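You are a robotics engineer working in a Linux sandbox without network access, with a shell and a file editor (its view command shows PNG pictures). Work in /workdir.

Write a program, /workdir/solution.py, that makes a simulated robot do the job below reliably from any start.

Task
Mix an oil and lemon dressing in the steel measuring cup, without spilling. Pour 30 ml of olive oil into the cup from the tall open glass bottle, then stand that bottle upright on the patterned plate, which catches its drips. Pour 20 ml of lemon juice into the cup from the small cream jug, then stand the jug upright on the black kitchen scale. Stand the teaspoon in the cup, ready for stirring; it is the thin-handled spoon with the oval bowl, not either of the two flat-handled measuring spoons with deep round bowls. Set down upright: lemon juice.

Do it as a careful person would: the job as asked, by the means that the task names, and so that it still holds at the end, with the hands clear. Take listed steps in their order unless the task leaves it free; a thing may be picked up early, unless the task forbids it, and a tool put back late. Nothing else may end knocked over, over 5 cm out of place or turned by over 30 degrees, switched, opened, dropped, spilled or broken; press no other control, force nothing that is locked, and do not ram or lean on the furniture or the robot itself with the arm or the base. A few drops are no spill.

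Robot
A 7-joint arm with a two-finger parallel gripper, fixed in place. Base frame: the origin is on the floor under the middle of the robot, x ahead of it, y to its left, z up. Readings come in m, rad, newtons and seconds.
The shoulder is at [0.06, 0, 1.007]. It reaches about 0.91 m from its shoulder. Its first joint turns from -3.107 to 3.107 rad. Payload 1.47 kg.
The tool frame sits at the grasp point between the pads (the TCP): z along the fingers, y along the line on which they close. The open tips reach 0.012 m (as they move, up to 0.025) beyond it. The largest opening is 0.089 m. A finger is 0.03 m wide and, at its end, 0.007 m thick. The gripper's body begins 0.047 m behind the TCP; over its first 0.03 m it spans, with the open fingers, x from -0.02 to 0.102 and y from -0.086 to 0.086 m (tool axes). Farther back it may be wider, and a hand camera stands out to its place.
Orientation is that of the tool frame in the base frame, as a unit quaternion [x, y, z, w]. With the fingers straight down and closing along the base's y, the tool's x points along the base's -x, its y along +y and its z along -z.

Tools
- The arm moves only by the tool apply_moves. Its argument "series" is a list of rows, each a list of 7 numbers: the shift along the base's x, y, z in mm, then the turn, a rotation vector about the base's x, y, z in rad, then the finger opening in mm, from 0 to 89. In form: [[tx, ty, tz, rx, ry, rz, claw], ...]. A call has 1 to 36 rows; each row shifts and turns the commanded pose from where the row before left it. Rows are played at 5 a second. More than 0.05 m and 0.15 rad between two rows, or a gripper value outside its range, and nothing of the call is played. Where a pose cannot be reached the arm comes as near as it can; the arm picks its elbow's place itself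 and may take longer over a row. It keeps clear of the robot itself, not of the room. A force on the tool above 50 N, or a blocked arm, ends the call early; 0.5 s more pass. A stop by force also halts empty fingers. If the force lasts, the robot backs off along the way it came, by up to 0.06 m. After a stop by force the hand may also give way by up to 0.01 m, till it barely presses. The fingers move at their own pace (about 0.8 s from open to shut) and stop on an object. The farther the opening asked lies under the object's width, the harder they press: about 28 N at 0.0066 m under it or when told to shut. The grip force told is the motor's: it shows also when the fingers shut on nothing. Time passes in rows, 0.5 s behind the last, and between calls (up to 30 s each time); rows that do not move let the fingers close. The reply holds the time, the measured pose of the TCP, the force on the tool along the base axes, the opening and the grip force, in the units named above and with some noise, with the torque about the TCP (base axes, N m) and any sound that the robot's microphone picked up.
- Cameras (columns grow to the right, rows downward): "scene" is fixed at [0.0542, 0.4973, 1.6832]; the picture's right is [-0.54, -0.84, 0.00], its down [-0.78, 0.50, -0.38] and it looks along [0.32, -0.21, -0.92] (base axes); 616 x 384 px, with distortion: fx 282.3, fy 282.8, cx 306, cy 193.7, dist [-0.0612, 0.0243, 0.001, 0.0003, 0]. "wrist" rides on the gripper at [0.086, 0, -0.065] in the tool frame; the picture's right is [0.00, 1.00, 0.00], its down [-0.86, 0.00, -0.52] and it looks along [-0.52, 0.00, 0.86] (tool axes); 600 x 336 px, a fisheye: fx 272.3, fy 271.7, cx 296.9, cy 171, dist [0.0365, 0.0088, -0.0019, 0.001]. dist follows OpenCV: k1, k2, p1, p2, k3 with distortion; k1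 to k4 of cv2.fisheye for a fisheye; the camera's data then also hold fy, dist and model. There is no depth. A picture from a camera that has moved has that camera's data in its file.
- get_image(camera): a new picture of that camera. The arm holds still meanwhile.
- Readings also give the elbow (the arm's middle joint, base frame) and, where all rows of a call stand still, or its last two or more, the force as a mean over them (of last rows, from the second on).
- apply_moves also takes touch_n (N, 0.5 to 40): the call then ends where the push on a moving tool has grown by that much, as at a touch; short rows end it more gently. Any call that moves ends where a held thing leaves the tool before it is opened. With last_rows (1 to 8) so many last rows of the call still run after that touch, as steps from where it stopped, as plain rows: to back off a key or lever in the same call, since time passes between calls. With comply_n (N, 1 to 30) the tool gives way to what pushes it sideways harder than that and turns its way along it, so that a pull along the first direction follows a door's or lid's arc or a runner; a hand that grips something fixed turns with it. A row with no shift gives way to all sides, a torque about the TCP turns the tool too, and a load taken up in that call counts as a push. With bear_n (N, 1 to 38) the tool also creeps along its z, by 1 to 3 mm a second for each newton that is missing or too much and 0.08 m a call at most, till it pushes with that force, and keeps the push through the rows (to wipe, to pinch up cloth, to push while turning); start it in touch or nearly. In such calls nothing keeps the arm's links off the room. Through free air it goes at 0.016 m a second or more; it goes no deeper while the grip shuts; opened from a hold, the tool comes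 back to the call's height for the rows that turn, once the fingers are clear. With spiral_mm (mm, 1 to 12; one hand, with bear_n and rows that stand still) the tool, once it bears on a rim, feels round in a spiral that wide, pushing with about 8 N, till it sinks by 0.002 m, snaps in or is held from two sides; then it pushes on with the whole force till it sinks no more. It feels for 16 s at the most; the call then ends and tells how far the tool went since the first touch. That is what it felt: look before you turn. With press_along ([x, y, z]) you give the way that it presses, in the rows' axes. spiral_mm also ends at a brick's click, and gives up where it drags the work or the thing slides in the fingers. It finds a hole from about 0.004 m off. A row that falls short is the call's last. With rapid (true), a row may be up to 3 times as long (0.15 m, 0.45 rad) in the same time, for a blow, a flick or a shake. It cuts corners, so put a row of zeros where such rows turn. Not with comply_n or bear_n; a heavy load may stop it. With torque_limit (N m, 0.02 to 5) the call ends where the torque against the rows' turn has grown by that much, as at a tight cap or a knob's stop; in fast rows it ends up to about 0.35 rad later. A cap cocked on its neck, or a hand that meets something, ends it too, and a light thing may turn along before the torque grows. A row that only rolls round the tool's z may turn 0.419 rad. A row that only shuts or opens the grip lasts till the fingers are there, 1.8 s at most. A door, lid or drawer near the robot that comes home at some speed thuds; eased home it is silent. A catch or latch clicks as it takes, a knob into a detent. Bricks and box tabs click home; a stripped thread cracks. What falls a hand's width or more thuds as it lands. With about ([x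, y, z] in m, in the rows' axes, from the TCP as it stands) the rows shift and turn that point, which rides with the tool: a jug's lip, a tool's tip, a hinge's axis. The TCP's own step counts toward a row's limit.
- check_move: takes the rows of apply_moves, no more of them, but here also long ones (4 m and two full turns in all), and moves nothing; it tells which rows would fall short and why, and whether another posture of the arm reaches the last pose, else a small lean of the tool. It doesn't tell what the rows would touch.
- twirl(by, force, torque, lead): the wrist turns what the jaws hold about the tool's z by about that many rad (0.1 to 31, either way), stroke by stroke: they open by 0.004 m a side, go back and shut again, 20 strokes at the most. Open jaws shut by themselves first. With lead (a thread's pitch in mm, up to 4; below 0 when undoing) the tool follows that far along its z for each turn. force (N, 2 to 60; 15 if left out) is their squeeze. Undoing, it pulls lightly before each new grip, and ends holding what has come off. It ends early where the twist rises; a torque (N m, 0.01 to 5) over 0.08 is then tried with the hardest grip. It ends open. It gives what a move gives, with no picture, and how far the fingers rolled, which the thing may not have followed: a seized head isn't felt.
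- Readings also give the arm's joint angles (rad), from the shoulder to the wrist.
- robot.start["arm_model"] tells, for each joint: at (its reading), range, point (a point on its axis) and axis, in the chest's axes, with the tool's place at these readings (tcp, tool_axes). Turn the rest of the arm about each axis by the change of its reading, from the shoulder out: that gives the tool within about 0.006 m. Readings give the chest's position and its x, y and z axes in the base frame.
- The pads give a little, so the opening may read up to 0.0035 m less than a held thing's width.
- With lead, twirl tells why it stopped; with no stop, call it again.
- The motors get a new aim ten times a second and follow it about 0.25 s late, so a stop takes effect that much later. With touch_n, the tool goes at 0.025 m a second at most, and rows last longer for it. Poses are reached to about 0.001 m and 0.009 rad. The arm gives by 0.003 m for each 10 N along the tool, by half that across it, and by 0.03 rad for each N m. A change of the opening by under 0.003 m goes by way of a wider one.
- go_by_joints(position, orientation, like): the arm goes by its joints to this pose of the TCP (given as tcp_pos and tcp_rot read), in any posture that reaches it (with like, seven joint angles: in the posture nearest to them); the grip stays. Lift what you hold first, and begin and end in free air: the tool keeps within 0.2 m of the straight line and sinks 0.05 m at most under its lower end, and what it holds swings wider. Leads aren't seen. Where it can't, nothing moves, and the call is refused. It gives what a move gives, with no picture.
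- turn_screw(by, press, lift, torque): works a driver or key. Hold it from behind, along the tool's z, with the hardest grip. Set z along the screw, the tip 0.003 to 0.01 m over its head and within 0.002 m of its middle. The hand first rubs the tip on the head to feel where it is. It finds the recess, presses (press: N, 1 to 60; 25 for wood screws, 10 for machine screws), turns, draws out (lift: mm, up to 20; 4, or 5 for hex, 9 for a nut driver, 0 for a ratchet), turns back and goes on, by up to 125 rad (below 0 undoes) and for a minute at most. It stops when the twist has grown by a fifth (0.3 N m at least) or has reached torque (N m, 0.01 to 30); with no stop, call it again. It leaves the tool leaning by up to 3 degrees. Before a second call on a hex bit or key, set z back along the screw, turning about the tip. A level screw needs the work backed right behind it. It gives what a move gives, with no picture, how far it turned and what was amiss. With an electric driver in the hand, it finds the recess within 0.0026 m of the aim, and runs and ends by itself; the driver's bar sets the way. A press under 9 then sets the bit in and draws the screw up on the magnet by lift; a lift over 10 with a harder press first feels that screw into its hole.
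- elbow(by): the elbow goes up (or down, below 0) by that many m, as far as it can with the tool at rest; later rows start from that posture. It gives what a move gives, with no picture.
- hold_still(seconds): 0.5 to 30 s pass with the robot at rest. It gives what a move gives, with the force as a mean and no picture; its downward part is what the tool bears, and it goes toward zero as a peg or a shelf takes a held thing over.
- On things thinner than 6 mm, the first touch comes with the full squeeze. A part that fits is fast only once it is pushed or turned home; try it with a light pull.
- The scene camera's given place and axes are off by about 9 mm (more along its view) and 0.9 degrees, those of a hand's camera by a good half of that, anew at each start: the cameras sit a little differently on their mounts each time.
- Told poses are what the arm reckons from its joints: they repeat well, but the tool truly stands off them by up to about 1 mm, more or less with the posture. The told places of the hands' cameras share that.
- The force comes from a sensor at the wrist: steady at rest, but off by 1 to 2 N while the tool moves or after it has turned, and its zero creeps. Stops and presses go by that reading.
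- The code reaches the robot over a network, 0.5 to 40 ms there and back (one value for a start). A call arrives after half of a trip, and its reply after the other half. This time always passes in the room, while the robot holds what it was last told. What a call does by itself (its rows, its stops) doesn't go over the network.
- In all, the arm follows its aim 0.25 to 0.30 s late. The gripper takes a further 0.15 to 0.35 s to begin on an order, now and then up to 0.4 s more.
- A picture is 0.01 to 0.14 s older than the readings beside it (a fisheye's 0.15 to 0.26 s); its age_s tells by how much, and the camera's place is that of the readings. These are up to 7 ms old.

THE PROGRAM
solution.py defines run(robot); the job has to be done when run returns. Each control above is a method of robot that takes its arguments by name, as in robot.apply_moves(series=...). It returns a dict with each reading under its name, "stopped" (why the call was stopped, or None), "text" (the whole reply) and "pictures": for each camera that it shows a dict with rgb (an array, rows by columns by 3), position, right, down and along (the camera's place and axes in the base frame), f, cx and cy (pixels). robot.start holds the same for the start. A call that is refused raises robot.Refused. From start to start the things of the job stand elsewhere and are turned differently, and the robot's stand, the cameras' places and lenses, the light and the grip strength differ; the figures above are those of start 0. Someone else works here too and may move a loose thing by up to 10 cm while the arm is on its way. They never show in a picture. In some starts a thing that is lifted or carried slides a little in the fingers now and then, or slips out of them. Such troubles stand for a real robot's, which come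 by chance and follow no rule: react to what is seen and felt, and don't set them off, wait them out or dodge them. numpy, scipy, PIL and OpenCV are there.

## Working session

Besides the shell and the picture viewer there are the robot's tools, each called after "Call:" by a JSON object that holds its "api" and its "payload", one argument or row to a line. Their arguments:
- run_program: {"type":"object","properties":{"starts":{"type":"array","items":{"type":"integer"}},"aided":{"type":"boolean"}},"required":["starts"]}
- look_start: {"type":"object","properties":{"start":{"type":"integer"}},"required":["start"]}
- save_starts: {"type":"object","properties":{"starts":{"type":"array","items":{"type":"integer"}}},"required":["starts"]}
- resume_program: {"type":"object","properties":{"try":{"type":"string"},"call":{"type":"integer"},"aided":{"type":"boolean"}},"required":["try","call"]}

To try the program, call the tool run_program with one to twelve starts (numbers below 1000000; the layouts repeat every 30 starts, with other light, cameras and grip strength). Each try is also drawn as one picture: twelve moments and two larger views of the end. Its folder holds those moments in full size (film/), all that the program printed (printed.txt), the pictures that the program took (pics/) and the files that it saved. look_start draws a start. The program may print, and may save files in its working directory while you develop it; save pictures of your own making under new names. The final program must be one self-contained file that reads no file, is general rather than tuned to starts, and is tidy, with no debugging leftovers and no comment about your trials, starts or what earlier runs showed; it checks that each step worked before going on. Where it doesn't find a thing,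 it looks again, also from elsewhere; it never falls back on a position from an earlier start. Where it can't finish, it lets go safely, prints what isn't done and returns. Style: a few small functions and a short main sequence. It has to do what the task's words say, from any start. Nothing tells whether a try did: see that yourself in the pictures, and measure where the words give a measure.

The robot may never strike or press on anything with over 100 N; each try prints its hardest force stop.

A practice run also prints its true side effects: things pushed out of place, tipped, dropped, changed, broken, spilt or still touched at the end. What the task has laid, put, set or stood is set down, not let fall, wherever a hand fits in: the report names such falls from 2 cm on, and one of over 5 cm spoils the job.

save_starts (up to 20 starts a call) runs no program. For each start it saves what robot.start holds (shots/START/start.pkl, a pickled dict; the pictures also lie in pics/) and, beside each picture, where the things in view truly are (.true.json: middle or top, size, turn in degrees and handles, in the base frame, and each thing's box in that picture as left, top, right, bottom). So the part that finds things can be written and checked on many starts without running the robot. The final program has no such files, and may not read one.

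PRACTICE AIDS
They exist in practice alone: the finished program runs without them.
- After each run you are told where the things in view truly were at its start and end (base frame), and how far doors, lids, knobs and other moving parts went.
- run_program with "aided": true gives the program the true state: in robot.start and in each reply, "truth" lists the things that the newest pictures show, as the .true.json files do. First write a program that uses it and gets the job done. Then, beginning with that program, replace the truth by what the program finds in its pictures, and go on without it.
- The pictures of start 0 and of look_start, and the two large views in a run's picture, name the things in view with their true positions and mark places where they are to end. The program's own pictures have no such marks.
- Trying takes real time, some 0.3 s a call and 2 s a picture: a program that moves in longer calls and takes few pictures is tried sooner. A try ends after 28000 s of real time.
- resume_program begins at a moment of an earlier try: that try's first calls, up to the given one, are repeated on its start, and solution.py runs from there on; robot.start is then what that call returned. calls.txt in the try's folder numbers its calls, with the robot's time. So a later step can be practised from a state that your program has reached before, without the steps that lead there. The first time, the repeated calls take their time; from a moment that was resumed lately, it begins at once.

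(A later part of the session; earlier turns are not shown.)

```bash
cd /workdir; cat src/a_geom.py src/b_see.py src/b_things.py
```

```text
"""Mix an oil and lemon dressing in the steel measuring cup.

Things are found by fitting their outlines to the pictures.  Each handling (grasp, carry, pour, set
down) is chosen from many sampled routes, played through on a model of the arm.  The liquids are dosed
in small pours, with the level in the cup measured after each.  Lengths are in m, angles in rad.
"""
import time
from dataclasses import dataclass

import cv2
import numpy as np
from numpy.linalg import inv, norm
from scipy import interpolate, ndimage
from scipy.spatial.transform import Rotation

X, Y, Z = np.eye(3)
DEG = np.pi / 180
COUNTER = 0.9
RNG = np.random.default_rng(0)
uniform = RNG.uniform


class Trouble(Exception):
    """A step could not be done."""


# ---------------------------------------------------------------- poses (4 x 4, singly or in batches)

def shift(*xyz):
    v = np.stack(np.broadcast_arrays(*xyz), -1) if len(xyz) == 3 else np.asarray(xyz[0], float)
    pose = np.tile(np.eye(4), v.shape[:-1] + (1, 1))
    pose[..., :3, 3] = v
    return pose


def turn(axis, angle=1.0):
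    v = np.asarray(axis) * np.asarray(angle, float)[..., None]
    pose = np.tile(np.eye(4), v.shape[:-1] + (1, 1))
    pose[..., :3, :3] = Rotation.from_rotvec(v.reshape(-1, 3)).as_matrix().reshape(v.shape + (3,))
    return pose


def place_of(pose):
    return pose[..., :3, 3]


def carried(pose, points):
    """Points given in the frame of a pose, in the base frame."""
    return points @ np.swapaxes(pose[..., :3, :3], -1, -2) + place_of(pose)[..., None, :]


def carried_balls(pose, balls):
    """The same for balls, which are rows of x, y, z and radius."""
    centres = carried(pose, balls[:, :3])
    return np.concatenate([centres, np.broadcast_to(balls[:, 3:], centres.shape[:-1] + (1,))], -1)


def gap(a, b):
    """Shift and rotation vector that lead from pose a to pose b."""
    rot = b[..., :3, :3] @ np.swapaxes(a[..., :3, :3], -1, -2)
    rotvec = Rotation.from_matrix(rot.reshape(-1, 3, 3)).as_rotvec().reshape(rot.shape[:-1])
    return place_of(b) - place_of(a), rotvec


def moved(pose, step, rotvec):
    out = turn(rotvec) @ pose
    out[..., :3, 3] = place_of(pose) + step
    return out


def heading(direction):
    return np.arctan2(direction[..., 1], direction[..., 0])


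def wrapped(angle):
    return (angle + np.pi) % (2 * np.pi) - np.pi


def pointing(azimuth, pitch):
    """The tool pointing along an azimuth, pitch below level, with its camera on top."""
    return turn(Z, azimuth) @ turn(Y, np.pi / 2 + pitch) @ turn(Z, np.pi)




# ---------------------------------------------------------------- pictures, and outlines fitted to them

class Picture:
    """A camera's picture with its geometry, and the directions of its edges as doubled complex angles.
    What the balls (x, y, z, radius) hide is left out."""

    def __init__(self, data, correction=np.eye(4), balls=()):
        self.data, self.told = data, shift(data["position"])
        self.told[:3, :3] = np.transpose([data["right"], data["down"], data["along"]])
        self.axes, self.position = (self.told @ correction)[:3, :3], place_of(self.told @ correction)
        self.colour = np.log(cv2.GaussianBlur(data["rgb"].astype(np.float32), (0, 0), 0.7) + 12)
        rows, columns = np.indices(self.colour.shape[:2])
        pixels = columns + 1j * rows
        self.shown = np.abs(pixels - data["cx"] - 1j * data["cy"]) < (1.12 if data["model"] == "fisheye" else 2) * data["f"]
        for *centre, radius in balls:
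            size = 1.1 * data["f"] * np.arcsin(min(1, radius / norm(centre - self.position)))
            self.shown &= np.abs(pixels - self.pixel(np.array(centre))) > size
        slope = (cv2.Scharr(self.colour, -1, 1, 0) + 1j * cv2.Scharr(self.colour, -1, 0, 1)) / 32
        energy = (np.abs(slope) ** 2).sum(2)
        edges = self.shown * (slope ** 2).sum(2) / (energy + 12 * np.median(energy))
        self.edges = [ndimage.gaussian_filter(edges, blur) for blur in (2.0, 1.0, 0.5)]

    def pixel(self, points):
        """Where points appear, as column + 1j * row."""
        x, y, z = np.moveaxis((points - self.position) @ self.axes, -1, 0)
        k, off = self.data["dist"], np.sqrt(x * x + y * y) + 1e-9
        if self.data["model"] == "fisheye":
            t = np.arctan2(off, z)
        else:
            t, k = off / np.maximum(z, 1e-3), (k[0], k[1], k[4], 0)
        t2 = np.minimum(t * t, 2)
        scale = t / off * (1 + t2 * (k[0] + t2 * (k[1] + t2 * (k[2] + t2 * k[3]))))
        return self.data["cx"] + self.data["f"] * scale * x + 1j * (self.data["cy"] + self.data["fy"] * scale * y)

    @staticmethod
    def sample(layer, pixel, order=1):
        return ndimage.map_coordinates(layer, [pixel.imag, pixel.real], order=order)


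def spaced(line, spacing):
    """Evenly spaced points along a line of points given in mm, and its direction at each."""
    line = np.array(line, float) / 1000
    steps = np.diff(line, axis=0)
    ends = np.r_[0, np.cumsum(norm(steps, axis=1))]
    along = np.arange(spacing / 2, ends[-1], spacing)
    leg = np.searchsorted(ends, along) - 1
    direction = steps[leg] / np.diff(ends)[leg, None]
    return line[leg] + direction * (along - ends[leg])[:, None], direction


def ring(radius, height, spout=0.0):
    """A level circle, perhaps drawn out to a spout that far along x."""
    angle = np.linspace(-np.pi, np.pi, 73)
    radius = radius / np.cos(np.maximum(0, np.arccos(radius / max(radius, spout)) - np.abs(angle)))
    return np.c_[radius * np.cos(angle), radius * np.sin(angle), np.full(73, height)]


def mirrored(line):
    return [line, np.array(line) * (1, -1, 1)]


class Shape:
    """The edges of a thing, in mm: lines that always show, and the profile (radius, height) of a round body."""

    def __init__(self, lines, profile=None, spacing=0.003, turns=1):
        self.points, self.directions = (np.vstack(part) for part in zip(*(spaced(line, spacing) for line in lines)))
        self.profile, self.turns = np.zeros((3, 0)), turns
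        if profile:
            radius, height = np.array(profile).T / 1000
            curve, height = interpolate.PchipInterpolator(height, radius), np.linspace(height[0], height[-1], 2000)
            length = height + 0.03 * np.cumsum(np.abs(np.gradient(np.arctan(curve(height, 1)))))
            height = np.interp(np.arange(length[0], length[-1], spacing), length, height)
            self.profile = np.array([height, curve(height), curve(height, 1)])

    def edges(self, poses, eye, every):
        """The edges' points and directions as seen from the eye, and which of them show."""
        points, directions = carried(poses, self.points[::every]), self.directions[::every] @ poses[:, :3, :3].swapaxes(1, 2)
        height, radius, slope = self.profile[:, ::every]
        x, y, z = np.einsum("nij,ni->jn", poses[:, :3, :3], eye - place_of(poses))[..., None]
        cosine = (radius + slope * (z - height)) / (np.hypot(x, y) + 1e-9)
        parts = [(points, directions, np.ones(points.shape[:2], bool))]
        for side in (-1, 1):
            angle = np.arctan2(y, x) + side * np.arccos(np.clip(cosine, -1, 1))
            out = np.stack([np.cos(angle), np.sin(angle), 0 * angle], -1)
            points = carried(poses, out * radius[:, None] + Z * height[:, None])
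            normals = (out - Z * slope[:, None]) @ poses[:, :3, :3].swapaxes(1, 2)
            parts.append((points, np.cross(normals, points - eye), np.abs(cosine) < 1))
        return (np.concatenate(part, 1) for part in zip(*parts))

    def match(self, pictures, poses, sharpness=2, every=1):
        """How well the pictures' edges follow the thing's in each pose, from 0 (by chance) to 1."""
        total, count = 0, 0
        for picture in pictures:
            points, directions, shows = self.edges(poses, picture.position, every)
            pixel = picture.pixel(points)
            way = picture.pixel(points + 1e-4 * directions) - pixel
            found = picture.sample(picture.edges[sharpness], pixel, min(sharpness, 1))
            total = total - (shows * (found * way.conj() / (way + 1e-12)).real).sum(1)
            count = count + (shows & picture.sample(picture.shown, pixel, 0)).sum(1)
        return total / np.maximum(count, 0.5 * shows.sum(1) * len(pictures) ** 0.7)

    def settle(self, pictures, pose, spread, rounds=7):
        """The best matching pose near the given one, and its match.  spread: how far it may be off in
        x, y, z and in its turns about these, all in its own frame."""
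        for k in range(rounds):
            change = RNG.normal(0, 1, (300, 6)) * spread * 0.55 ** k
            change[0] = 0
            poses = pose @ shift(change[:, :3]) @ turn(change[:, 3:])
            match = self.match(pictures, poses, min(k // 2, 2), 2 if k < 3 else 1)
            pose = poses[match.argmax()]
        return pose, match.max()


FINGERS = Shape(mirrored([(15, 52.9, -26), (15, 52.9, -5)]) + mirrored([(15, 52, -3), (15, 52, 12.1), (15, 46, 12.1)])
                + mirrored([(13, 44.5, 11.8), (-13.9, 44.5, 11.8), (-13.9, 44.5, -20)]), spacing=0.001)


def mounting(pictures, tool):
    """How the wrist camera stands off its told pose, by where the open fingers appear in its pictures."""
    picture = pictures[0]
    picture.edges = [np.mean(layers, 0) for layers in zip(*(each.edges for each in pictures))]
    poses = tool @ shift(RNG.normal(0, 0.006, (5000, 3)))
    seen, _ = FINGERS.settle([picture], poses[FINGERS.match([picture], poses, 0, 3).argmax()], [0.002] * 3 + [0.006] * 3, 8)
    return inv(picture.told) @ tool @ inv(seen) @ picture.told


def oval(x, length, width, height):
    angle = np.linspace(-2.9, 2.9, 40)
    return np.c_[x + length / 2 * np.cos(angle), width / 2 * np.sin(angle), np.full(40, height)]


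SHAPES = dict(
    bottle=Shape([ring(15, 245), ring(12, 268)], [(26, 0), (29.5, 1), (31, 4), (31, 165), (27, 181), (15, 200), (12, 212), (12, 240)]),
    cup=Shape([ring(41.5, 64.5, 47.5), [(-43, 0, 61), (-60, 0, 61), (-67, 0, 54), (-67, 0, 30)]], [(25, 0), (27.5, 1), (41, 60)]),
    jug=Shape([ring(30, 97, 38), ring(27, 97, 35)] + mirrored([(-32, 6, 84), (-55, 6, 86), (-72, 6, 74), (-77, 6, 55)]),
              [(27, 0), (32, 8), (36, 20), (37.5, 35), (35, 52), (29, 72), (28, 82), (30, 95)]),
    plate=Shape([ring(115, 20), ring(70, 10)], spacing=0.006),
    scale=Shape(mirrored([(-123, 0, 18), (-123, 72, 18), (-113, 82, 18), (77, 82, 18), (87, 72, 18), (87, 0, 18)])
                + [[(-111, -30, 18), (-111, 32, 18), (-86, 32, 18), (-86, -30, 18), (-111, -30, 18)]], spacing=0.006),
    spoon=Shape([oval(49, 44, 28, 7)] + mirrored([(27, 2, 8), (5, 2, 13), (-60, 4.5, 3), (-67, 1, 2)]), spacing=0.002),
    salt=Shape([ring(44, 46), ring(40, 46)], [(36, 0), (40, 2), (44, 44)]),
    bowl=Shape([ring(125, 92)], [(50, 0), (90, 25), (115, 60), (124, 88)], spacing=0.006))
```

```bash
cd /workdir; cat src/c_plan.py src/d_arm.py
```

```text
# ---------------------------------------------------------------- a model of the arm, and routes tried on it

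SHOULDER = np.array([0.06, 0.0, 1.007])
MAST = (-0.11, 0.175, 0.035, 1.5)            # obstacles are upright cylinders: x, y, radius, top
HEAD = np.array([-0.08, 0.18, 1.55, 0.12])
OPEN = 0.089
PALM = [(0, y, -0.07, 0.025) for y in (-0.03, 0, 0.03)] + [(0, y, -0.11, 0.036) for y in (-0.017, 0.017)] + [
    (0.089, 0, -0.086, 0.021), (0.055, 0, -0.115, 0.015), (-0.042, 0, -0.104, 0.025), (0, 0, -0.165, 0.045),
    (0, 0, -0.21, 0.043), (0, 0, -0.255, 0.043)]


def hand_balls(opening):
    """Balls (x, y, z, radius) that cover the hand, in the tool frame."""
    y, tip = opening / 2, 0.025 - 1.6 * opening ** 2
    finger = [(x, y + 0.005, tip - back, 0.009) for x in (-0.008, 0.008) for back in (0.008, 0.03)]
    finger += [(0, 0.04 + 0.75 * y, -0.045 - 0.6 * y, 0.013), (0, 0.02 + 0.85 * y, -0.045, 0.013)]
    return np.array(PALM + finger + [(x, -y, z, r) for x, y, z, r in finger])


def clear_of(balls, obstacles):
    """The least distance from the balls of each candidate to the obstacles."""
    x, y, radius, top = np.array(obstacles).T
    side = np.hypot(balls[..., :1] - x, balls[..., 1:2] - y) - radius
    above = balls[..., 2:3] - top
    distance = np.where((side > 0) & (above > 0), np.hypot(side, above), np.maximum(side, above))
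    return (distance.min(-1) - balls[..., 3]).min(-1)


def apart(a, b):
    """The least distance between two sets of balls, for each candidate."""
    return (norm(a[:, :, None, :3] - b[:, None, :, :3], axis=3) - a[:, :, None, 3] - b[:, None, :, 3]).min((1, 2))


class ArmModel:
    """Kinematics and clearances for batches of joint angles."""

    def __init__(self, start):
        told, chest = start["arm_model"], np.array(start["chest position"])
        self.at, (self.low, self.high) = np.array(told["at"]), np.array(told["range"]).T
        self.low[3] = 0.53      # the elbow is never quite stretched
        self.points = np.vstack([told["point"], told["tcp"]]) + chest
        self.axes = np.array(told["axis"]) / norm(told["axis"], axis=1, keepdims=True)
        self.cross = np.cross(np.eye(3), self.axes[:, None])
        self.tool = Rotation.from_matrix(np.transpose(told["tool_axes"])).as_matrix()

    def forward(self, q):
        """The tool's pose, and the joints' places and axes."""
        a = (q - self.at)[..., None, None]
        turns = np.eye(3) + np.sin(a) * self.cross + (1 - np.cos(a)) * (self.cross @ self.cross)
        points, axes, rot = np.empty((len(q), 8, 3)), np.empty((len(q), 7, 3)), np.eye(3)
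        points[:, 0] = self.points[0]
        for i in range(7):
            rot = rot @ turns[:, i]
            axes[:, i] = rot @ self.axes[i]
            points[:, i + 1] = points[:, i] + rot @ (self.points[i + 1] - self.points[i])
        pose = shift(points[:, 7])
        pose[:, :3, :3] = rot @ self.tool
        return pose, points[:, :7], axes

    def reach(self, q, goal, rounds, damping=1e-4):
        """The joints nearest to q that reach the goals, as the robot picks them, and what is left over."""
        for done in range(rounds + 1):
            pose, points, axes = self.forward(q)
            error = np.hstack(gap(pose, goal))
            if done == rounds:
                return q, np.abs(error).max(1)
            jac = np.concatenate([np.cross(axes, place_of(pose)[:, None] - points), axes], 2)
            step = (jac @ np.linalg.solve(jac.swapaxes(1, 2) @ jac + damping * np.eye(6), error[..., None]))[..., 0]
            q = np.clip(q + step / np.maximum(1, 2 * np.abs(step).max(1, keepdims=True)), self.low, self.high)

    def freedom(self, q):
        return np.minimum(q - self.low, self.high - q).min(1)

    def balls(self, q, opening):
        """Balls that cover the upper arm (3), the forearm (4), the wrist (3) and the hand."""
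        pose, points, axes = self.forward(q)
        upper = [points[:, 2] - axes[:, 2] * back for back in (0.2, 0.1, 0)]
        fore = [points[:, 3] - axes[:, 3] * 0.03] + [points[:, 4] - axes[:, 4] * back for back in (0.3, 0.23, 0.16)]
        wrist = [points[:, 4] - axes[:, 4] * 0.09 - axes[:, 5] * 0.04, points[:, 4] - axes[:, 5] * 0.045, points[:, 4]]
        radii = np.tile([0.06, 0.06, 0.06, 0.085, 0.06, 0.055, 0.05, 0.05, 0.052, 0.052], (len(q), 1))
        return np.hstack([np.dstack([np.stack(upper + fore + wrist, 1), radii]), carried_balls(pose, hand_balls(opening))])

    def clearance(self, q, obstacles, opening=OPEN, touching=()):
        """The room left to the obstacles and the robot itself.  The hand may meet the things in touching,
        which the rest of the arm has to keep off."""
        balls = self.balls(q, opening)
        return np.min([clear_of(balls, [MAST, *obstacles]), clear_of(balls[:, :10], [MAST, *touching]),
                       clear_of(balls[:, 5:], [(*SHOULDER[:2], 0.075, 1.075)]), apart(balls, HEAD[None, None]),
                       apart(balls[:, 7:], balls[:, :3]), apart(balls[:, 10:], balls[:, 3:7]) + 0.01], 0)


class Routes:
    """Candidate routes of the hand, extended leg by leg; those that the arm can't follow drop out.
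    Whatever array is set as an attribute holds one row for each candidate."""

    def __init__(self, model, q, **choices):
        self.model = model
        self.first = self.q = q
        self.pose = model.forward(q)[0]
        self.freedom, self.cost = np.ones(len(q)), np.zeros(len(q))
        vars(self).update(choices)

    @classmethod
    def anywhere(cls, model, poses, **choices):
        """Routes that begin at the poses, in whatever posture."""
        seeds = uniform(0.7 * model.low, 0.7 * model.high, (len(poses), 7))
        seeds[:, 0] = heading(place_of(poses) - SHOULDER) + RNG.normal(0, 0.8, len(poses))
        seeds[:, 1:3] *= 0.5
        q, error = model.reach(seeds, poses, 25, 1e-3)
        routes = cls(model, q, **choices)
        routes.pose = poses
        routes.keep((error < 1e-3) & (model.freedom(q) > 0.15))
        return routes

    def __len__(self):
        return len(self.q)

    def keep(self, which):
        vars(self).update({name: rows[which] for name, rows in vars(self).items() if isinstance(rows, np.ndarray)})
        if not len(self):
            raise Trouble("the arm has no clear way")

    def score(self):
        return np.minimum(self.freedom / 0.4, 1) - self.cost

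    def branch(self, count):
        """Copy the candidates, the better ones more often, to try different next legs on them."""
        weight = np.exp(2.5 * (self.score() - self.score().max()))
        self.keep(RNG.choice(len(self), count, p=weight / weight.sum()))
        return count

    def follow(self, name, poses, obstacles, load=None, least=0.008, **hand):
        """Add a leg through the poses.  load: balls of a held thing, whose frame the tool has at self.grip."""
        setattr(self, name, np.stack([np.broadcast_to(pose, self.pose.shape) for pose in poses], 1))
        self.room = np.full(len(self), 0.03)
        for k in range(len(poses)):
            step, rotvec = gap(self.pose, getattr(self, name)[:, k])
            parts = int(max(norm(step, axis=1).max() / 0.03, norm(rotvec, axis=1).max() / 0.15)) + 1
            self.step, self.rotvec = step / parts, rotvec / parts
            for _ in range(parts):
                self.pose = moved(self.pose, self.step, self.rotvec)
                q, error = self.model.reach(self.q, self.pose, 2)
                swing, self.q = np.abs(q - self.q).max(1), q
                allowed = 0.02 + 2.5 * norm(self.rotvec, axis=1) + 10 * norm(self.step, axis=1)
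                room = self.model.clearance(q, obstacles, **hand)
                if load is not None:
                    balls = carried_balls(self.pose @ inv(self.grip), load)
                    room = np.minimum(room, clear_of(balls, [MAST, (*SHOULDER[:2], 0.12, 1.4), *obstacles]))
                self.room, self.freedom = np.minimum(self.room, room), np.minimum(self.freedom, self.model.freedom(q))
                self.cost = self.cost + 0.04 * swing
                self.keep((error < 2e-3) & (swing < allowed) & (room > least) & (self.freedom > 0.08))
        self.cost = self.cost + 20 * (0.03 - self.room)

    def carry(self, name, goals, obstacles, load, **hand):
        """Add a leg that takes an upright held thing to the goals, turning it either way round."""
        begin, count = self.pose @ inv(self.grip), len(self)
        spin = wrapped(heading(goals[:, :3, 0]) - heading(begin[:, :3, 0]))
        spin -= 2 * np.pi * np.sign(spin) * (np.abs(spin) > uniform(1.5, 4, count))
        middle = (place_of(begin) + place_of(goals)) / 2
        middle[:, 2] = np.maximum(begin[:, 2, 3], goals[:, 2, 3]) + uniform(0, 0.1, count)
        middle[:, :2] += (middle - SHOULDER)[:, :2] * uniform(-0.15, 0.35, (count, 1))
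        via = shift(middle) @ turn(Z, heading(begin[:, :3, 0]) + spin / 2)
        self.follow(name, [via @ self.grip, goals @ self.grip], obstacles, load, **hand)

    def best(self, count=1):
        self.keep(np.argsort(-self.score())[:count])
        return self


def joint_line(a, b, step):
    return np.linspace(a, b, int(np.abs(b - a).max() / step) + 2)


def joint_way(model, start, goal, obstacles):
    """Joint angles to pass through on a clear way from start to goal."""
    need = min(0.05, model.clearance(np.array([start, goal]), obstacles).min() - 0.004)

    def free(a, b):
        return model.clearance(joint_line(a, b, 0.05), obstacles).min() >= need

    if free(start, goal):
        return [goal]
    trees = [[start]], [[goal]]
    for attempt in range(1500):
        near = start + (goal - start) * uniform() + RNG.normal(0, 0.25 + attempt / 400, 7)
        via = np.clip(near, model.low + 0.1, model.high - 0.1)
        joined = []
        for tree in trees:
            way = min(tree, key=lambda way: norm(way[-1] - via) + 0.5 * len(way))
            if free(way[-1], via):
                tree.append(way + [via])
                joined.append(way)
        if len(joined) == 2:
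            return joined[0][1:] + [via] + joined[1][::-1]
    raise Trouble("the arm has no clear way")


# ---------------------------------------------------------------- the arm itself

class Arm:
    """Moves the robot and keeps the pose and the opening that it was last told."""

    def __init__(self, robot):
        self.robot, self.reading, self.model = robot, robot.start, ArmModel(robot.start)
        self.pose, self.opening = self.measured(), OPEN

    def measured(self):
        return shift(self.reading["tcp_pos"]) @ turn(Rotation.from_quat(self.reading["tcp_rot"]).as_rotvec())

    def joints(self):
        return np.array(self.reading["joint angles"])

    def play(self, poses, **options):
        """Send one row for each pose.  Tells why the robot stopped early, if it did."""
        for k in range(0, len(poses), 36):
            rows = []
            for pose in poses[k:k + 36]:
                step, rotvec = gap(self.pose, pose)
                rows.append([*(1000 * step).tolist(), *rotvec.tolist(), 1000 * float(self.opening)])
                self.pose = pose
            self.reading = self.robot.apply_moves(series=rows, **options)
            step, rotvec = gap(self.pose, self.measured())
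            if self.reading["stopped"] or norm(step) > 0.012 or norm(rotvec) > 0.08:
                self.pose = self.measured()
                return self.reading["stopped"] or "fell short"
        return None

    def glide(self, poses, speed=0.12, **options):
        """Go through the poses, easing in and out so that nothing sloshes."""
        corners = np.array([self.pose, *poses])
        step, rotvec = gap(corners[:-1], corners[1:])
        length = np.maximum(norm(step, axis=1), 0.25 * norm(rotvec, axis=1)) + 1e-9
        ends = np.r_[0, np.cumsum(length)]
        count = np.arange(int(ends[-1] / (0.2 * speed) + 2 * min(1, ends[-1] / 0.03)) + 1)
        pace = np.minimum(np.minimum(count, count[::-1]) + 1, 3)
        along = np.cumsum(pace) / pace.sum() * ends[-1]
        leg = np.clip(np.searchsorted(ends, along) - 1, 0, len(length) - 1)
        part = ((along - ends[leg]) / length[leg])[:, None]
        return self.play(moved(corners[leg], step[leg] * part, rotvec[leg] * part), **options)

    def go(self, poses, speed=0.12, **options):
        stop = self.glide(poses, speed, **options)
        if stop:
            raise Trouble("the arm stopped: " + stop)

    def width(self):
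        return self.reading["gripper_width"]

    def open_to(self, opening):
        self.opening = opening
        self.play([self.pose] * 3)

    def swing(self, goal, obstacles):
        """Take the empty hand to a posture."""
        for via in joint_way(self.model, self.joints(), goal, obstacles):
            for q in joint_line(self.joints(), via, 0.8)[1:]:
                pose = self.model.forward(q[None])[0][0]
                try:
                    self.reading = self.robot.go_by_joints(position=place_of(pose).tolist(), like=q.tolist(),
                                                           orientation=Rotation.from_matrix(pose[:3, :3]).as_quat().tolist())
                except self.robot.Refused as refusal:
                    raise Trouble(f"the arm would not move: {refusal}")
                self.pose = pose
                if self.reading["stopped"]:
                    self.pose = self.measured()
                    raise Trouble("the arm stopped: " + self.reading["stopped"])
```

```bash
cd /workdir; cat src/e_kitchen.py src/f_task.py
```

```text
# ---------------------------------------------------------------- what stands where

CAMERA = shift(0.0864, 0, -0.0642) @ turn(Y, -31.1 * DEG) @ turn(Z, np.pi / 2)
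LOW_THINGS = (0, 0, 2, COUNTER + 0.015)
ANYTHING = [(*place_of(shift(SHOULDER) @ turn(Z, a) @ shift(0.52, 0, 0))[:2], 0.3, 1.17) for a in np.arange(-100, 101, 20) * DEG]
FOOTPRINTS = dict(      # upright cylinders: x and y in the thing's frame, radius, top
    bottle=[(0, 0, 0.033, 0.268)], cup=[(0, 0, 0.044, 0.065), (-0.056, 0, 0.013, 0.062)],
    jug=[(0, 0, 0.04, 0.1), (-0.048, 0, 0.012, 0.092), (-0.066, 0, 0.012, 0.088)], plate=[(0, 0, 0.115, 0.021)],
    scale=[(x, y, 0.052, 0.02) for x in (-0.082, -0.018, 0.046) for y in (-0.04, 0.04)],
    spoon=[], salt=[(0, 0, 0.044, 0.046)], bowl=[(0, 0, 0.123, 0.095)])
BALLS = dict(
    bottle=np.array([(0, 0, z, 0.034) for z in (0.025, 0.06, 0.095, 0.13, 0.165)] + [(0, 0, z, 0.015) for z in (0.21, 0.235, 0.257)]),
    jug=np.array([(0, 0, 0.036, 0.038), (0, 0, 0.072, 0.03), (0.028, 0, 0.094, 0.01), (-0.052, 0, 0.055, 0.028)]),
    spoon=np.array([(0.055, 0, 0.007, 0.016), (0.02, 0, 0.01, 0.008), (-0.01, 0, 0.01, 0.006), (-0.06, 0, 0.004, 0.007)]))
WIDTHS = dict(bottle=0.063, jug=0.074, spoon=0.007)


def in_sight(cameras, points, balls):
    """For each pose of the wrist camera, whether all points are in its picture and none behind its balls."""
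    rays = points - place_of(cameras)[:, None]
    far = norm(rays, axis=2, keepdims=True)
    _, down, along = np.moveaxis(rays / far @ cameras[:, :3, :3], -1, 0)
    framed = (along > 0.56) & (np.abs(down / np.sinc(np.arccos(along) / np.pi)) < 0.56)
    centres = balls[..., :3] - place_of(cameras)[:, None]
    depth = rays / far @ centres.swapaxes(1, 2)
    hidden = (depth > 0) & (depth < far) & ((centres ** 2).sum(2)[:, None] - depth ** 2 < balls[:, None, :, 3] ** 2)
    return framed.all(1) & ~hidden.any((1, 2))


class Kitchen:
    """Knows where the things stand and how the hand holds one, and looks to keep that true."""

    def __init__(self, robot):
        self.arm, self.poses, self.mount = Arm(robot), {}, None
        self.held, self.grip = None, np.eye(4)

    def cylinders(self, name):
        pose = self.poses[name]
        return [(*place_of(pose @ shift(x, y, 0))[:2], radius, pose[2, 3] + top) for x, y, radius, top in FOOTPRINTS[name]]

    def obstacles(self, *but):
        return [LOW_THINGS] + [each for name in self.poses if name not in (self.held, *but) for each in self.cylinders(name)]

    def hand(self):
        """Balls that cover the fingers and what they hold, in the tool frame."""
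        load = carried_balls(inv(self.grip), BALLS[self.held]) if self.held else np.zeros((0, 4))
        return np.vstack([hand_balls(self.arm.width())[len(PALM):], load])

    def shoot(self, camera):
        time.sleep(0.4)
        return self.arm.robot.get_image(camera=camera)["pictures"][camera]

    def wrist_picture(self):
        return Picture(self.shoot("wrist"), self.mount, carried_balls(self.arm.pose, self.hand()))

    def scene_picture(self):
        arm = self.arm.model.balls(self.arm.joints()[None], self.arm.width())[0]
        return Picture(self.shoot("scene"), balls=np.vstack([arm, carried_balls(self.arm.pose, self.hand())]))

    def rise(self):
        """Take the empty hand up above everything, drawing it in as far as its reach needs."""
        routes, pose = self.routes(60), self.arm.pose
        routes.cost = np.linspace(0, 0.5, 60)
        step = routes.cost[:, None] * (SHOULDER - place_of(pose)) * (1, 1, 0) + Z * max(0, 1.27 - pose[2, 3])
        routes.follow("up", [shift(step * (0.2, 0.2, 0.5)) @ pose, shift(step) @ pose], self.obstacles(), least=-0.005)
        self.arm.go(routes.best().up[0], 0.16)

    def survey(self):
        """Look over the counter from above, and find everything on it."""
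        arm, views = self.arm, []
        self.rise()
        sweep = np.linspace(-76, 76, 5) * DEG
        for azimuth in sweep if arm.joints()[0] < 0 else sweep[::-1]:
            arm.swing(np.array([azimuth, -0.42, 0, 1.8, 0, 1.05, 0]), ANYTHING + [LOW_THINGS])
            views.append((self.shoot("wrist"), carried_balls(arm.pose, self.hand())))
        if self.mount is None:
            self.mount = mounting([Picture(data) for data, _ in views], Picture(views[0][0]).told @ inv(CAMERA))
        self.identify([Picture(data, self.mount, balls) for data, balls in views] + [self.scene_picture()])

    def routes(self, count=1):
        """Routes that begin where the arm is."""
        return Routes(self.arm.model, np.tile(self.arm.joints(), (count, 1)), grip=np.tile(self.grip, (count, 1, 1)))

    def viewpoints(self, target, radius, elevation, distance, tilt, lowest=0.0, count=40000):
        """Routes to poses from which the camera sees a level circle past the held thing, which leans by tilt
        at the most and stays that much above the counter."""
        begin = self.arm.pose
        swing = heading(target - SHOULDER) - heading(place_of(begin) - SHOULDER)
        poses = turn(Z, RNG.normal(swing * uniform(0, 1, count), 0.6)) @ turn(RNG.normal(0, 0.4, (count, 3))) @ begin
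        rays = (poses @ CAMERA @ turn(np.c_[uniform(-0.2, 0.45, count), uniform(-0.85, 0.85, count), np.zeros(count)]))[:, :3, 2]
        far, steep = uniform(*distance, count), np.arcsin(-rays[:, 2])
        poses[:, :3, 3] += target - rays * far[:, None] - place_of(poses @ CAMERA)
        fit = ((poses @ inv(self.grip))[:, 2, 2] > np.cos(tilt)) & (steep > elevation[0]) & (steep < elevation[1])
        poses, far, balls = poses[fit], far[fit], carried_balls(poses[fit], self.hand())
        routes = self.routes(len(poses))
        step, rotvec = gap(begin, poses)
        bow = norm(step, axis=1, keepdims=True) * uniform(0, 0.8, (len(poses), 1))
        routes.via = moved(begin, step / 2 + bow * (place_of(begin) + step / 2 - SHOULDER), rotvec / 2)
        routes.goal, routes.cost = poses, 4 * far + bow[:, 0] + 0.5 * norm(np.hstack([step, rotvec]), axis=1)
        routes.keep(in_sight(poses @ CAMERA, target + ring(radius, 0)[::6] / 1000, balls) & (clear_of(balls, [LOW_THINGS]) > lowest))
        routes.best(700)
        routes.follow("look", [routes.via, routes.goal], self.obstacles(), BALLS[self.held], opening=self.arm.width())
        return routes


# ---------------------------------------------------------------- the job

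STANDOFF = shift(0, 0, -0.11)
NEAR = dict(bottle=shift(0, 0, -0.05), jug=shift(0, 0, -0.05), spoon=shift(0, 0, -0.025))
OPENINGS = dict(bottle=OPEN, jug=OPEN, spoon=0.018)
SPOON_TIP = shift(-0.071, 0, -0.009)


@dataclass
class Liquid:
    """A liquid and its vessel.  Tipped by onset, the vessel begins to run; each degree more gives about
    flow ml in one pour, and each drain ml that have gone take a degree more."""
    vessel: str
    stand: str
    amount: float
    lip: tuple
    tall: float
    poised: float
    onset: float
    flow: float
    drain: float
    steepest: float
    poured: float = 0.0

    def tipped(self, spot, degrees):
        """The vessel's pose with its lip over the spot, as low as its body allows."""
        height = max(0.02, self.tall * np.cos(degrees * DEG))
        return spot @ shift(0, 0, height) @ turn(Y, degrees * DEG) @ shift(-np.array(self.lip))


def round_the_bottle(count):
    """Ways to hold a thing, as poses of the tool in its frame, and what speaks against each."""
    return shift(0, 0, 0.12) @ pointing(uniform(-np.pi, np.pi, count), uniform(0, 12, count) * DEG), np.zeros(count)


def through_the_handle(count):
    aside, pitch = uniform(-12, 8, count) * DEG, uniform(8, 26, count) * DEG
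    return shift(0, 0, 0.059) @ pointing((np.pi / 2 + aside) * RNG.choice([-1, 1], count), pitch), 2 * np.abs(aside) + 1.5 * pitch


def over_the_rim(count):
    aside = uniform(-40, 40, count) * DEG
    return shift(0, 0, 0.07) @ pointing(aside + np.pi * RNG.integers(2, size=count), np.pi / 2), 0.5 * np.abs(aside)


def across_the_spoon(count):
    (along, across), flip = RNG.normal(0, 0.2, (2, count)).clip(-0.4, 0.4), RNG.integers(2, size=count)
    tips = shift(-0.026 + 0.02 * along, 0, 0.0005 + 0.015 * (np.abs(np.sin(along)) + np.abs(np.sin(across))))
    hand = turn(X, across) @ turn(Y, -along) @ pointing(np.pi * flip, np.pi / 2) @ shift(0, 0, -0.025)
    return tips @ hand, 2.5 * np.abs(along) + 10 * np.abs(across) + 0.5 * flip


GRIPS = dict(bottle=round_the_bottle, jug=through_the_handle, spoon=across_the_spoon)


class Cook(Kitchen):
    """The add_ methods each extend routes by a stage of the job; the others do the job."""

    def approaches(self, name, grips, spin=0.0, count=4000):
        """Routes that begin before a thing, in any posture.  spin: as if it were turned by up to so much."""
        grip, cost = grips(count)
        thing = self.poses[name] @ turn(Z, uniform(-spin, spin, count))
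        aside = (SHOULDER - place_of(thing)) * (1, 1, 0) * uniform(0, 0.13 * (name == "spoon"), (count, 1))
        aside[:, 2] = uniform(0, 0.04 * (name == "jug"), count)
        return Routes.anywhere(self.arm.model, shift(aside) @ thing @ grip @ STANDOFF, thing=thing, grip=grip, first_grip=grip,
                               aside=aside, cost=cost + 3 * norm(aside, axis=1))

    def add_grasp(self, routes, name, lift=0.12):
        others = self.obstacles(name)
        routes.follow("before", [shift(routes.aside) @ routes.thing @ routes.grip @ STANDOFF], self.obstacles())
        goal, close = routes.thing @ routes.grip, dict(least=0.003, opening=OPENINGS[name], touching=self.obstacles())
        routes.follow("grasp", [goal @ NEAR[name], goal], others[name == "spoon":], **close)
        routes.follow("lift", [shift(lift / 4 * Z) @ routes.pose, shift(lift * Z + routes.aside * (1, 1, 0)) @ routes.pose], others[1:], **close)

    def add_turn(self, routes, goal):
        """Turn the jug where it stands, either way round."""
        count, begin = routes.branch(500), routes.pose @ inv(routes.grip)
        spin = wrapped(heading(goal[:3, 0]) - heading(begin[:, :3, 0]))
        spin -= 2 * np.pi * np.sign(spin) * RNG.integers(2, size=count)
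        others = self.obstacles("jug")
        routes.follow("to_rest", [begin @ turn(Z, spin * part) @ routes.grip for part in (0.33, 0.67, 1)], others[1:], BALLS["jug"], least=0.003)
        routes.follow("leave", [goal @ routes.grip, goal @ routes.grip @ STANDOFF], others)

    def add_pour(self, routes, liquid):
        count, name = routes.branch(1500), liquid.vessel
        if name == "bottle":
            routes.grip = turn(Z, RNG.choice([-1, 1], count) * uniform(80, 100, count) * DEG - heading(routes.grip[:, :3, 2])) @ routes.grip
        routes.spot = shift(0, 0, 0.065 + uniform(0, 0.03, count)) @ turn(Z, uniform(-np.pi, np.pi, count))
        routes.cost = routes.cost + 20 * (routes.spot[:, 2, 3] - 0.065)
        routes.spot = shift(place_of(self.poses["cup"])) @ routes.spot
        way = dict(obstacles=self.obstacles(name), load=BALLS[name], opening=WIDTHS[name])
        routes.carry("to_cup", shift(0, 0, 0.06) @ liquid.tipped(routes.spot, 0) @ shift(-0.3 * liquid.tall, 0, 0), **way)
        angles = np.linspace(0, liquid.poised, 4)[1:]
        routes.follow("poise", [shift(0, 0, 0.02) @ liquid.tipped(routes.spot, angle) @ routes.grip for angle in angles], **way)
        angles = [liquid.onset - 8, liquid.onset, liquid.steepest, liquid.onset, liquid.onset - 8]
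        routes.follow("pour", [liquid.tipped(routes.spot, angle) @ routes.grip for angle in angles], **way)
        routes.follow("unpoise", [*routes.poise.swapaxes(0, 1)[::-1], routes.to_cup[:, -1]], **way)

    def add_set_down(self, routes, name, stand):
        """stand: the plate, the scale, or the thing itself for the place where it stood."""
        count, place = routes.branch(1500), self.poses[stand]
        offset = {"scale": np.c_[uniform(-0.035, 0.01, count), uniform(-0.01, 0.01, count)], "plate": uniform(-0.008, 0.008, (count, 2))}
        x, y = offset.get(stand, np.zeros((count, 2))).T
        outward = heading(place_of(place) - SHOULDER)
        spin = outward - heading(routes.grip[:, :3, 2]) + RNG.normal(0, 1, count) * RNG.choice([0.15, 1.2], count)
        routes.cost = routes.cost + 15 * np.hypot(x, y)
        routes.rest = shift(place_of(place @ shift(x, y, dict(scale=0.018, plate=0.005).get(stand, 0)))) @ turn(Z, spin)
        others = self.obstacles(name)
        routes.carry("to_rest", shift(0, 0, 0.045) @ routes.rest, others, BALLS[name], opening=WIDTHS[name])
        routes.follow("leave", [routes.rest @ routes.grip, routes.rest @ routes.grip @ STANDOFF], others, opening=OPENINGS[name])

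    def add_spoon_in_cup(self, routes):
        count, way = routes.branch(1500), dict(load=BALLS["spoon"], opening=WIDTHS["spoon"])
        floor = shift(place_of(self.poses["cup"])) @ turn(Z, uniform(-np.pi, np.pi, count)) @ shift(0.012, 0, 0.006)
        routes.rest = floor @ turn(Y, 54 * DEG) @ SPOON_TIP
        routes.carry("to_cup", floor @ shift(-0.05, 0, 0.16), self.obstacles(), **way)
        routes.follow("upend", [shift(0, 0, 0.1) @ routes.rest @ routes.grip], self.obstacles(), **way)
        routes.follow("leave", [routes.rest @ routes.grip, routes.rest @ routes.grip @ STANDOFF], self.obstacles(), least=0.002, opening=0.03)

    @staticmethod
    def plan(begin, *stages):
        """The best route through the stages, out of those that begin() makes."""
        for _ in range(3):
            try:
                routes = begin()
                for stage in stages:
                    stage(routes)
                return routes.best()
            except Trouble:
                pass
        raise Trouble("the arm has no clear way")

    def take(self, name, *later, grips=None, lift=0.12):
        """Pick a thing up in a way that allows the later stages."""
        arm, stages = self.arm, [lambda routes: self.add_grasp(routes, name, lift), *later]

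        def from_here():
            routes = self.routes()
            routes.thing, routes.aside = self.poses[name][None], route.aside
            return routes

        route = self.plan(lambda: self.approaches(name, grips or GRIPS[name]), *stages)
        arm.swing(route.first[0], self.obstacles())
        self.grip = route.first_grip[0]
        for _ in range(3):
            self.locate(name, [self.wrist_picture()])
            route = self.plan(from_here, *stages)
            astray = norm(gap(arm.pose, route.before[0, 0])[0])
            arm.go(route.before[0])
            if astray < 0.015:
                break
        arm.opening = OPENINGS[name]
        arm.go([route.grasp[0, 0]])
        self.wrist_picture()
        if name == "spoon":
            arm.go([route.grasp[0, 1] @ shift(0, 0, -0.008)], 0.04)
            print("touch", arm.glide([route.grasp[0, 1] @ shift(0, 0, 0.004)], 0.006, touch_n=2.5), place_of(arm.measured()) - place_of(route.grasp[0, 1]), arm.reading["ft_force"])
            arm.play([shift(0, 0, 0.0005) @ arm.pose])
        else:
            arm.go([route.grasp[0, 1]], 0.025, touch_n=8)
        arm.open_to(0)
        if not 0.4 < arm.width() / WIDTHS[name] < 1 + 0.007 / WIDTHS[name]:
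            raise Trouble(f"the fingers did not close on the {name}")
        self.held = name
        self.wrist_picture()
        arm.go(route.lift[0], 0.08)
        self.check_hold()

    def find_again(self, name, radius, *later):
        """Look at a thing past the held one, from a safe height."""
        target, grip = place_of(self.poses[name]) + 0.03 * Z, self.grip
        route = self.plan(lambda: self.viewpoints(target, radius, (35 * DEG, 80 * DEG), (0.22, 0.5), 20 * DEG, lowest=0.085), *later)
        self.arm.go(route.look[0])
        self.locate(name, [self.wrist_picture(), self.scene_picture()])

    def turn_jug(self, *later):
        """Turn the jug so that the hand can get at it from the side."""
        goal = self.plan(lambda: self.approaches("jug", through_the_handle, np.pi), lambda routes: self.add_grasp(routes, "jug"), *later).thing[0]
        self.take("jug", lambda routes: self.add_turn(routes, goal), grips=over_the_rim, lift=0.012)
        route = self.plan(self.routes, lambda routes: self.add_turn(routes, goal))
        self.arm.go(route.to_rest[0])
        self.wrist_picture()
        self.let_down(goal, *route.leave[0])

    def pour(self, liquid):
        arm, name = self.arm, liquid.vessel
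        stages = lambda routes: self.add_pour(routes, liquid), lambda routes: self.add_set_down(routes, name, liquid.stand)
        try:
            self.take(name, *stages)
        except Trouble:
            if name != "jug" or self.held:
                raise
            self.turn_jug(*stages)
            self.take(name, *stages)
        self.find_again("cup", 60, *stages)
        route = self.plan(self.routes, *stages)
        self.grip = route.grip[0]
        arm.go([*route.to_cup[0], *route.poise[0]])
        self.dose(liquid, route.spot[0])
        arm.go(route.unpoise[0])

    def tip(self, liquid, spot, degrees):
        """One small pour.  Tells how far the vessel truly leaned."""
        arm, poised = self.arm, shift(0, 0, 0.02) @ liquid.tipped(spot, liquid.poised) @ self.grip
        way = [poised] + [liquid.tipped(spot, degrees - less) @ self.grip for less in (8, 4, 0)]
        arm.go(way[:-1])
        arm.go(way[-1:], 0.02)
        arm.reading = arm.robot.hold_still(seconds=1.0)
        leaned = np.arccos((arm.measured() @ inv(self.grip))[2, 2]) / DEG
        arm.go(way[-2::-1])
        return leaned

    def set_down(self, stand):
        arm, name = self.arm, self.held
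        self.find_again(stand, 100, lambda routes: self.add_set_down(routes, name, stand))
        route = self.plan(self.routes, lambda routes: self.add_set_down(routes, name, stand))
        arm.go(route.to_rest[0])
        self.scene_picture()
        self.wrist_picture()
        arm.go([shift(0, 0, 0.03) @ route.leave[0, 0]])
        self.let_down(route.rest[0], *route.leave[0])

    def let_down(self, rest, down, away):
        arm, name = self.arm, self.held
        if not arm.glide([shift(0, 0, -0.012) @ down], 0.01, touch_n=3):
            raise Trouble(f"the {name} met nothing to stand on")
        print("touch", place_of(arm.pose) - place_of(down))
        self.poses[name], self.held = rest, None
        arm.open_to(OPENINGS[name])
        arm.go([down, down @ NEAR[name]], 0.04)
        arm.go([away])
        self.locate(name, [self.wrist_picture()])

    def stand_spoon(self):
        arm = self.arm
        self.take("spoon", self.add_spoon_in_cup)
        self.find_again("cup", 60, self.add_spoon_in_cup)
        route = self.plan(self.routes, self.add_spoon_in_cup)
        arm.go([*route.to_cup[0], *route.upend[0]], 0.18)
        self.wrist_picture()
        arm.go([shift(0, 0, 0.03) @ route.leave[0, 0]], 0.06)
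        arm.glide([route.leave[0, 0]], 0.02, touch_n=3)
        self.wrist_picture()
        self.held = None
        arm.open_to(0.03)
        arm.go([arm.pose @ STANDOFF], 0.08)
        arm.open_to(OPEN)
        self.wrist_picture()
```

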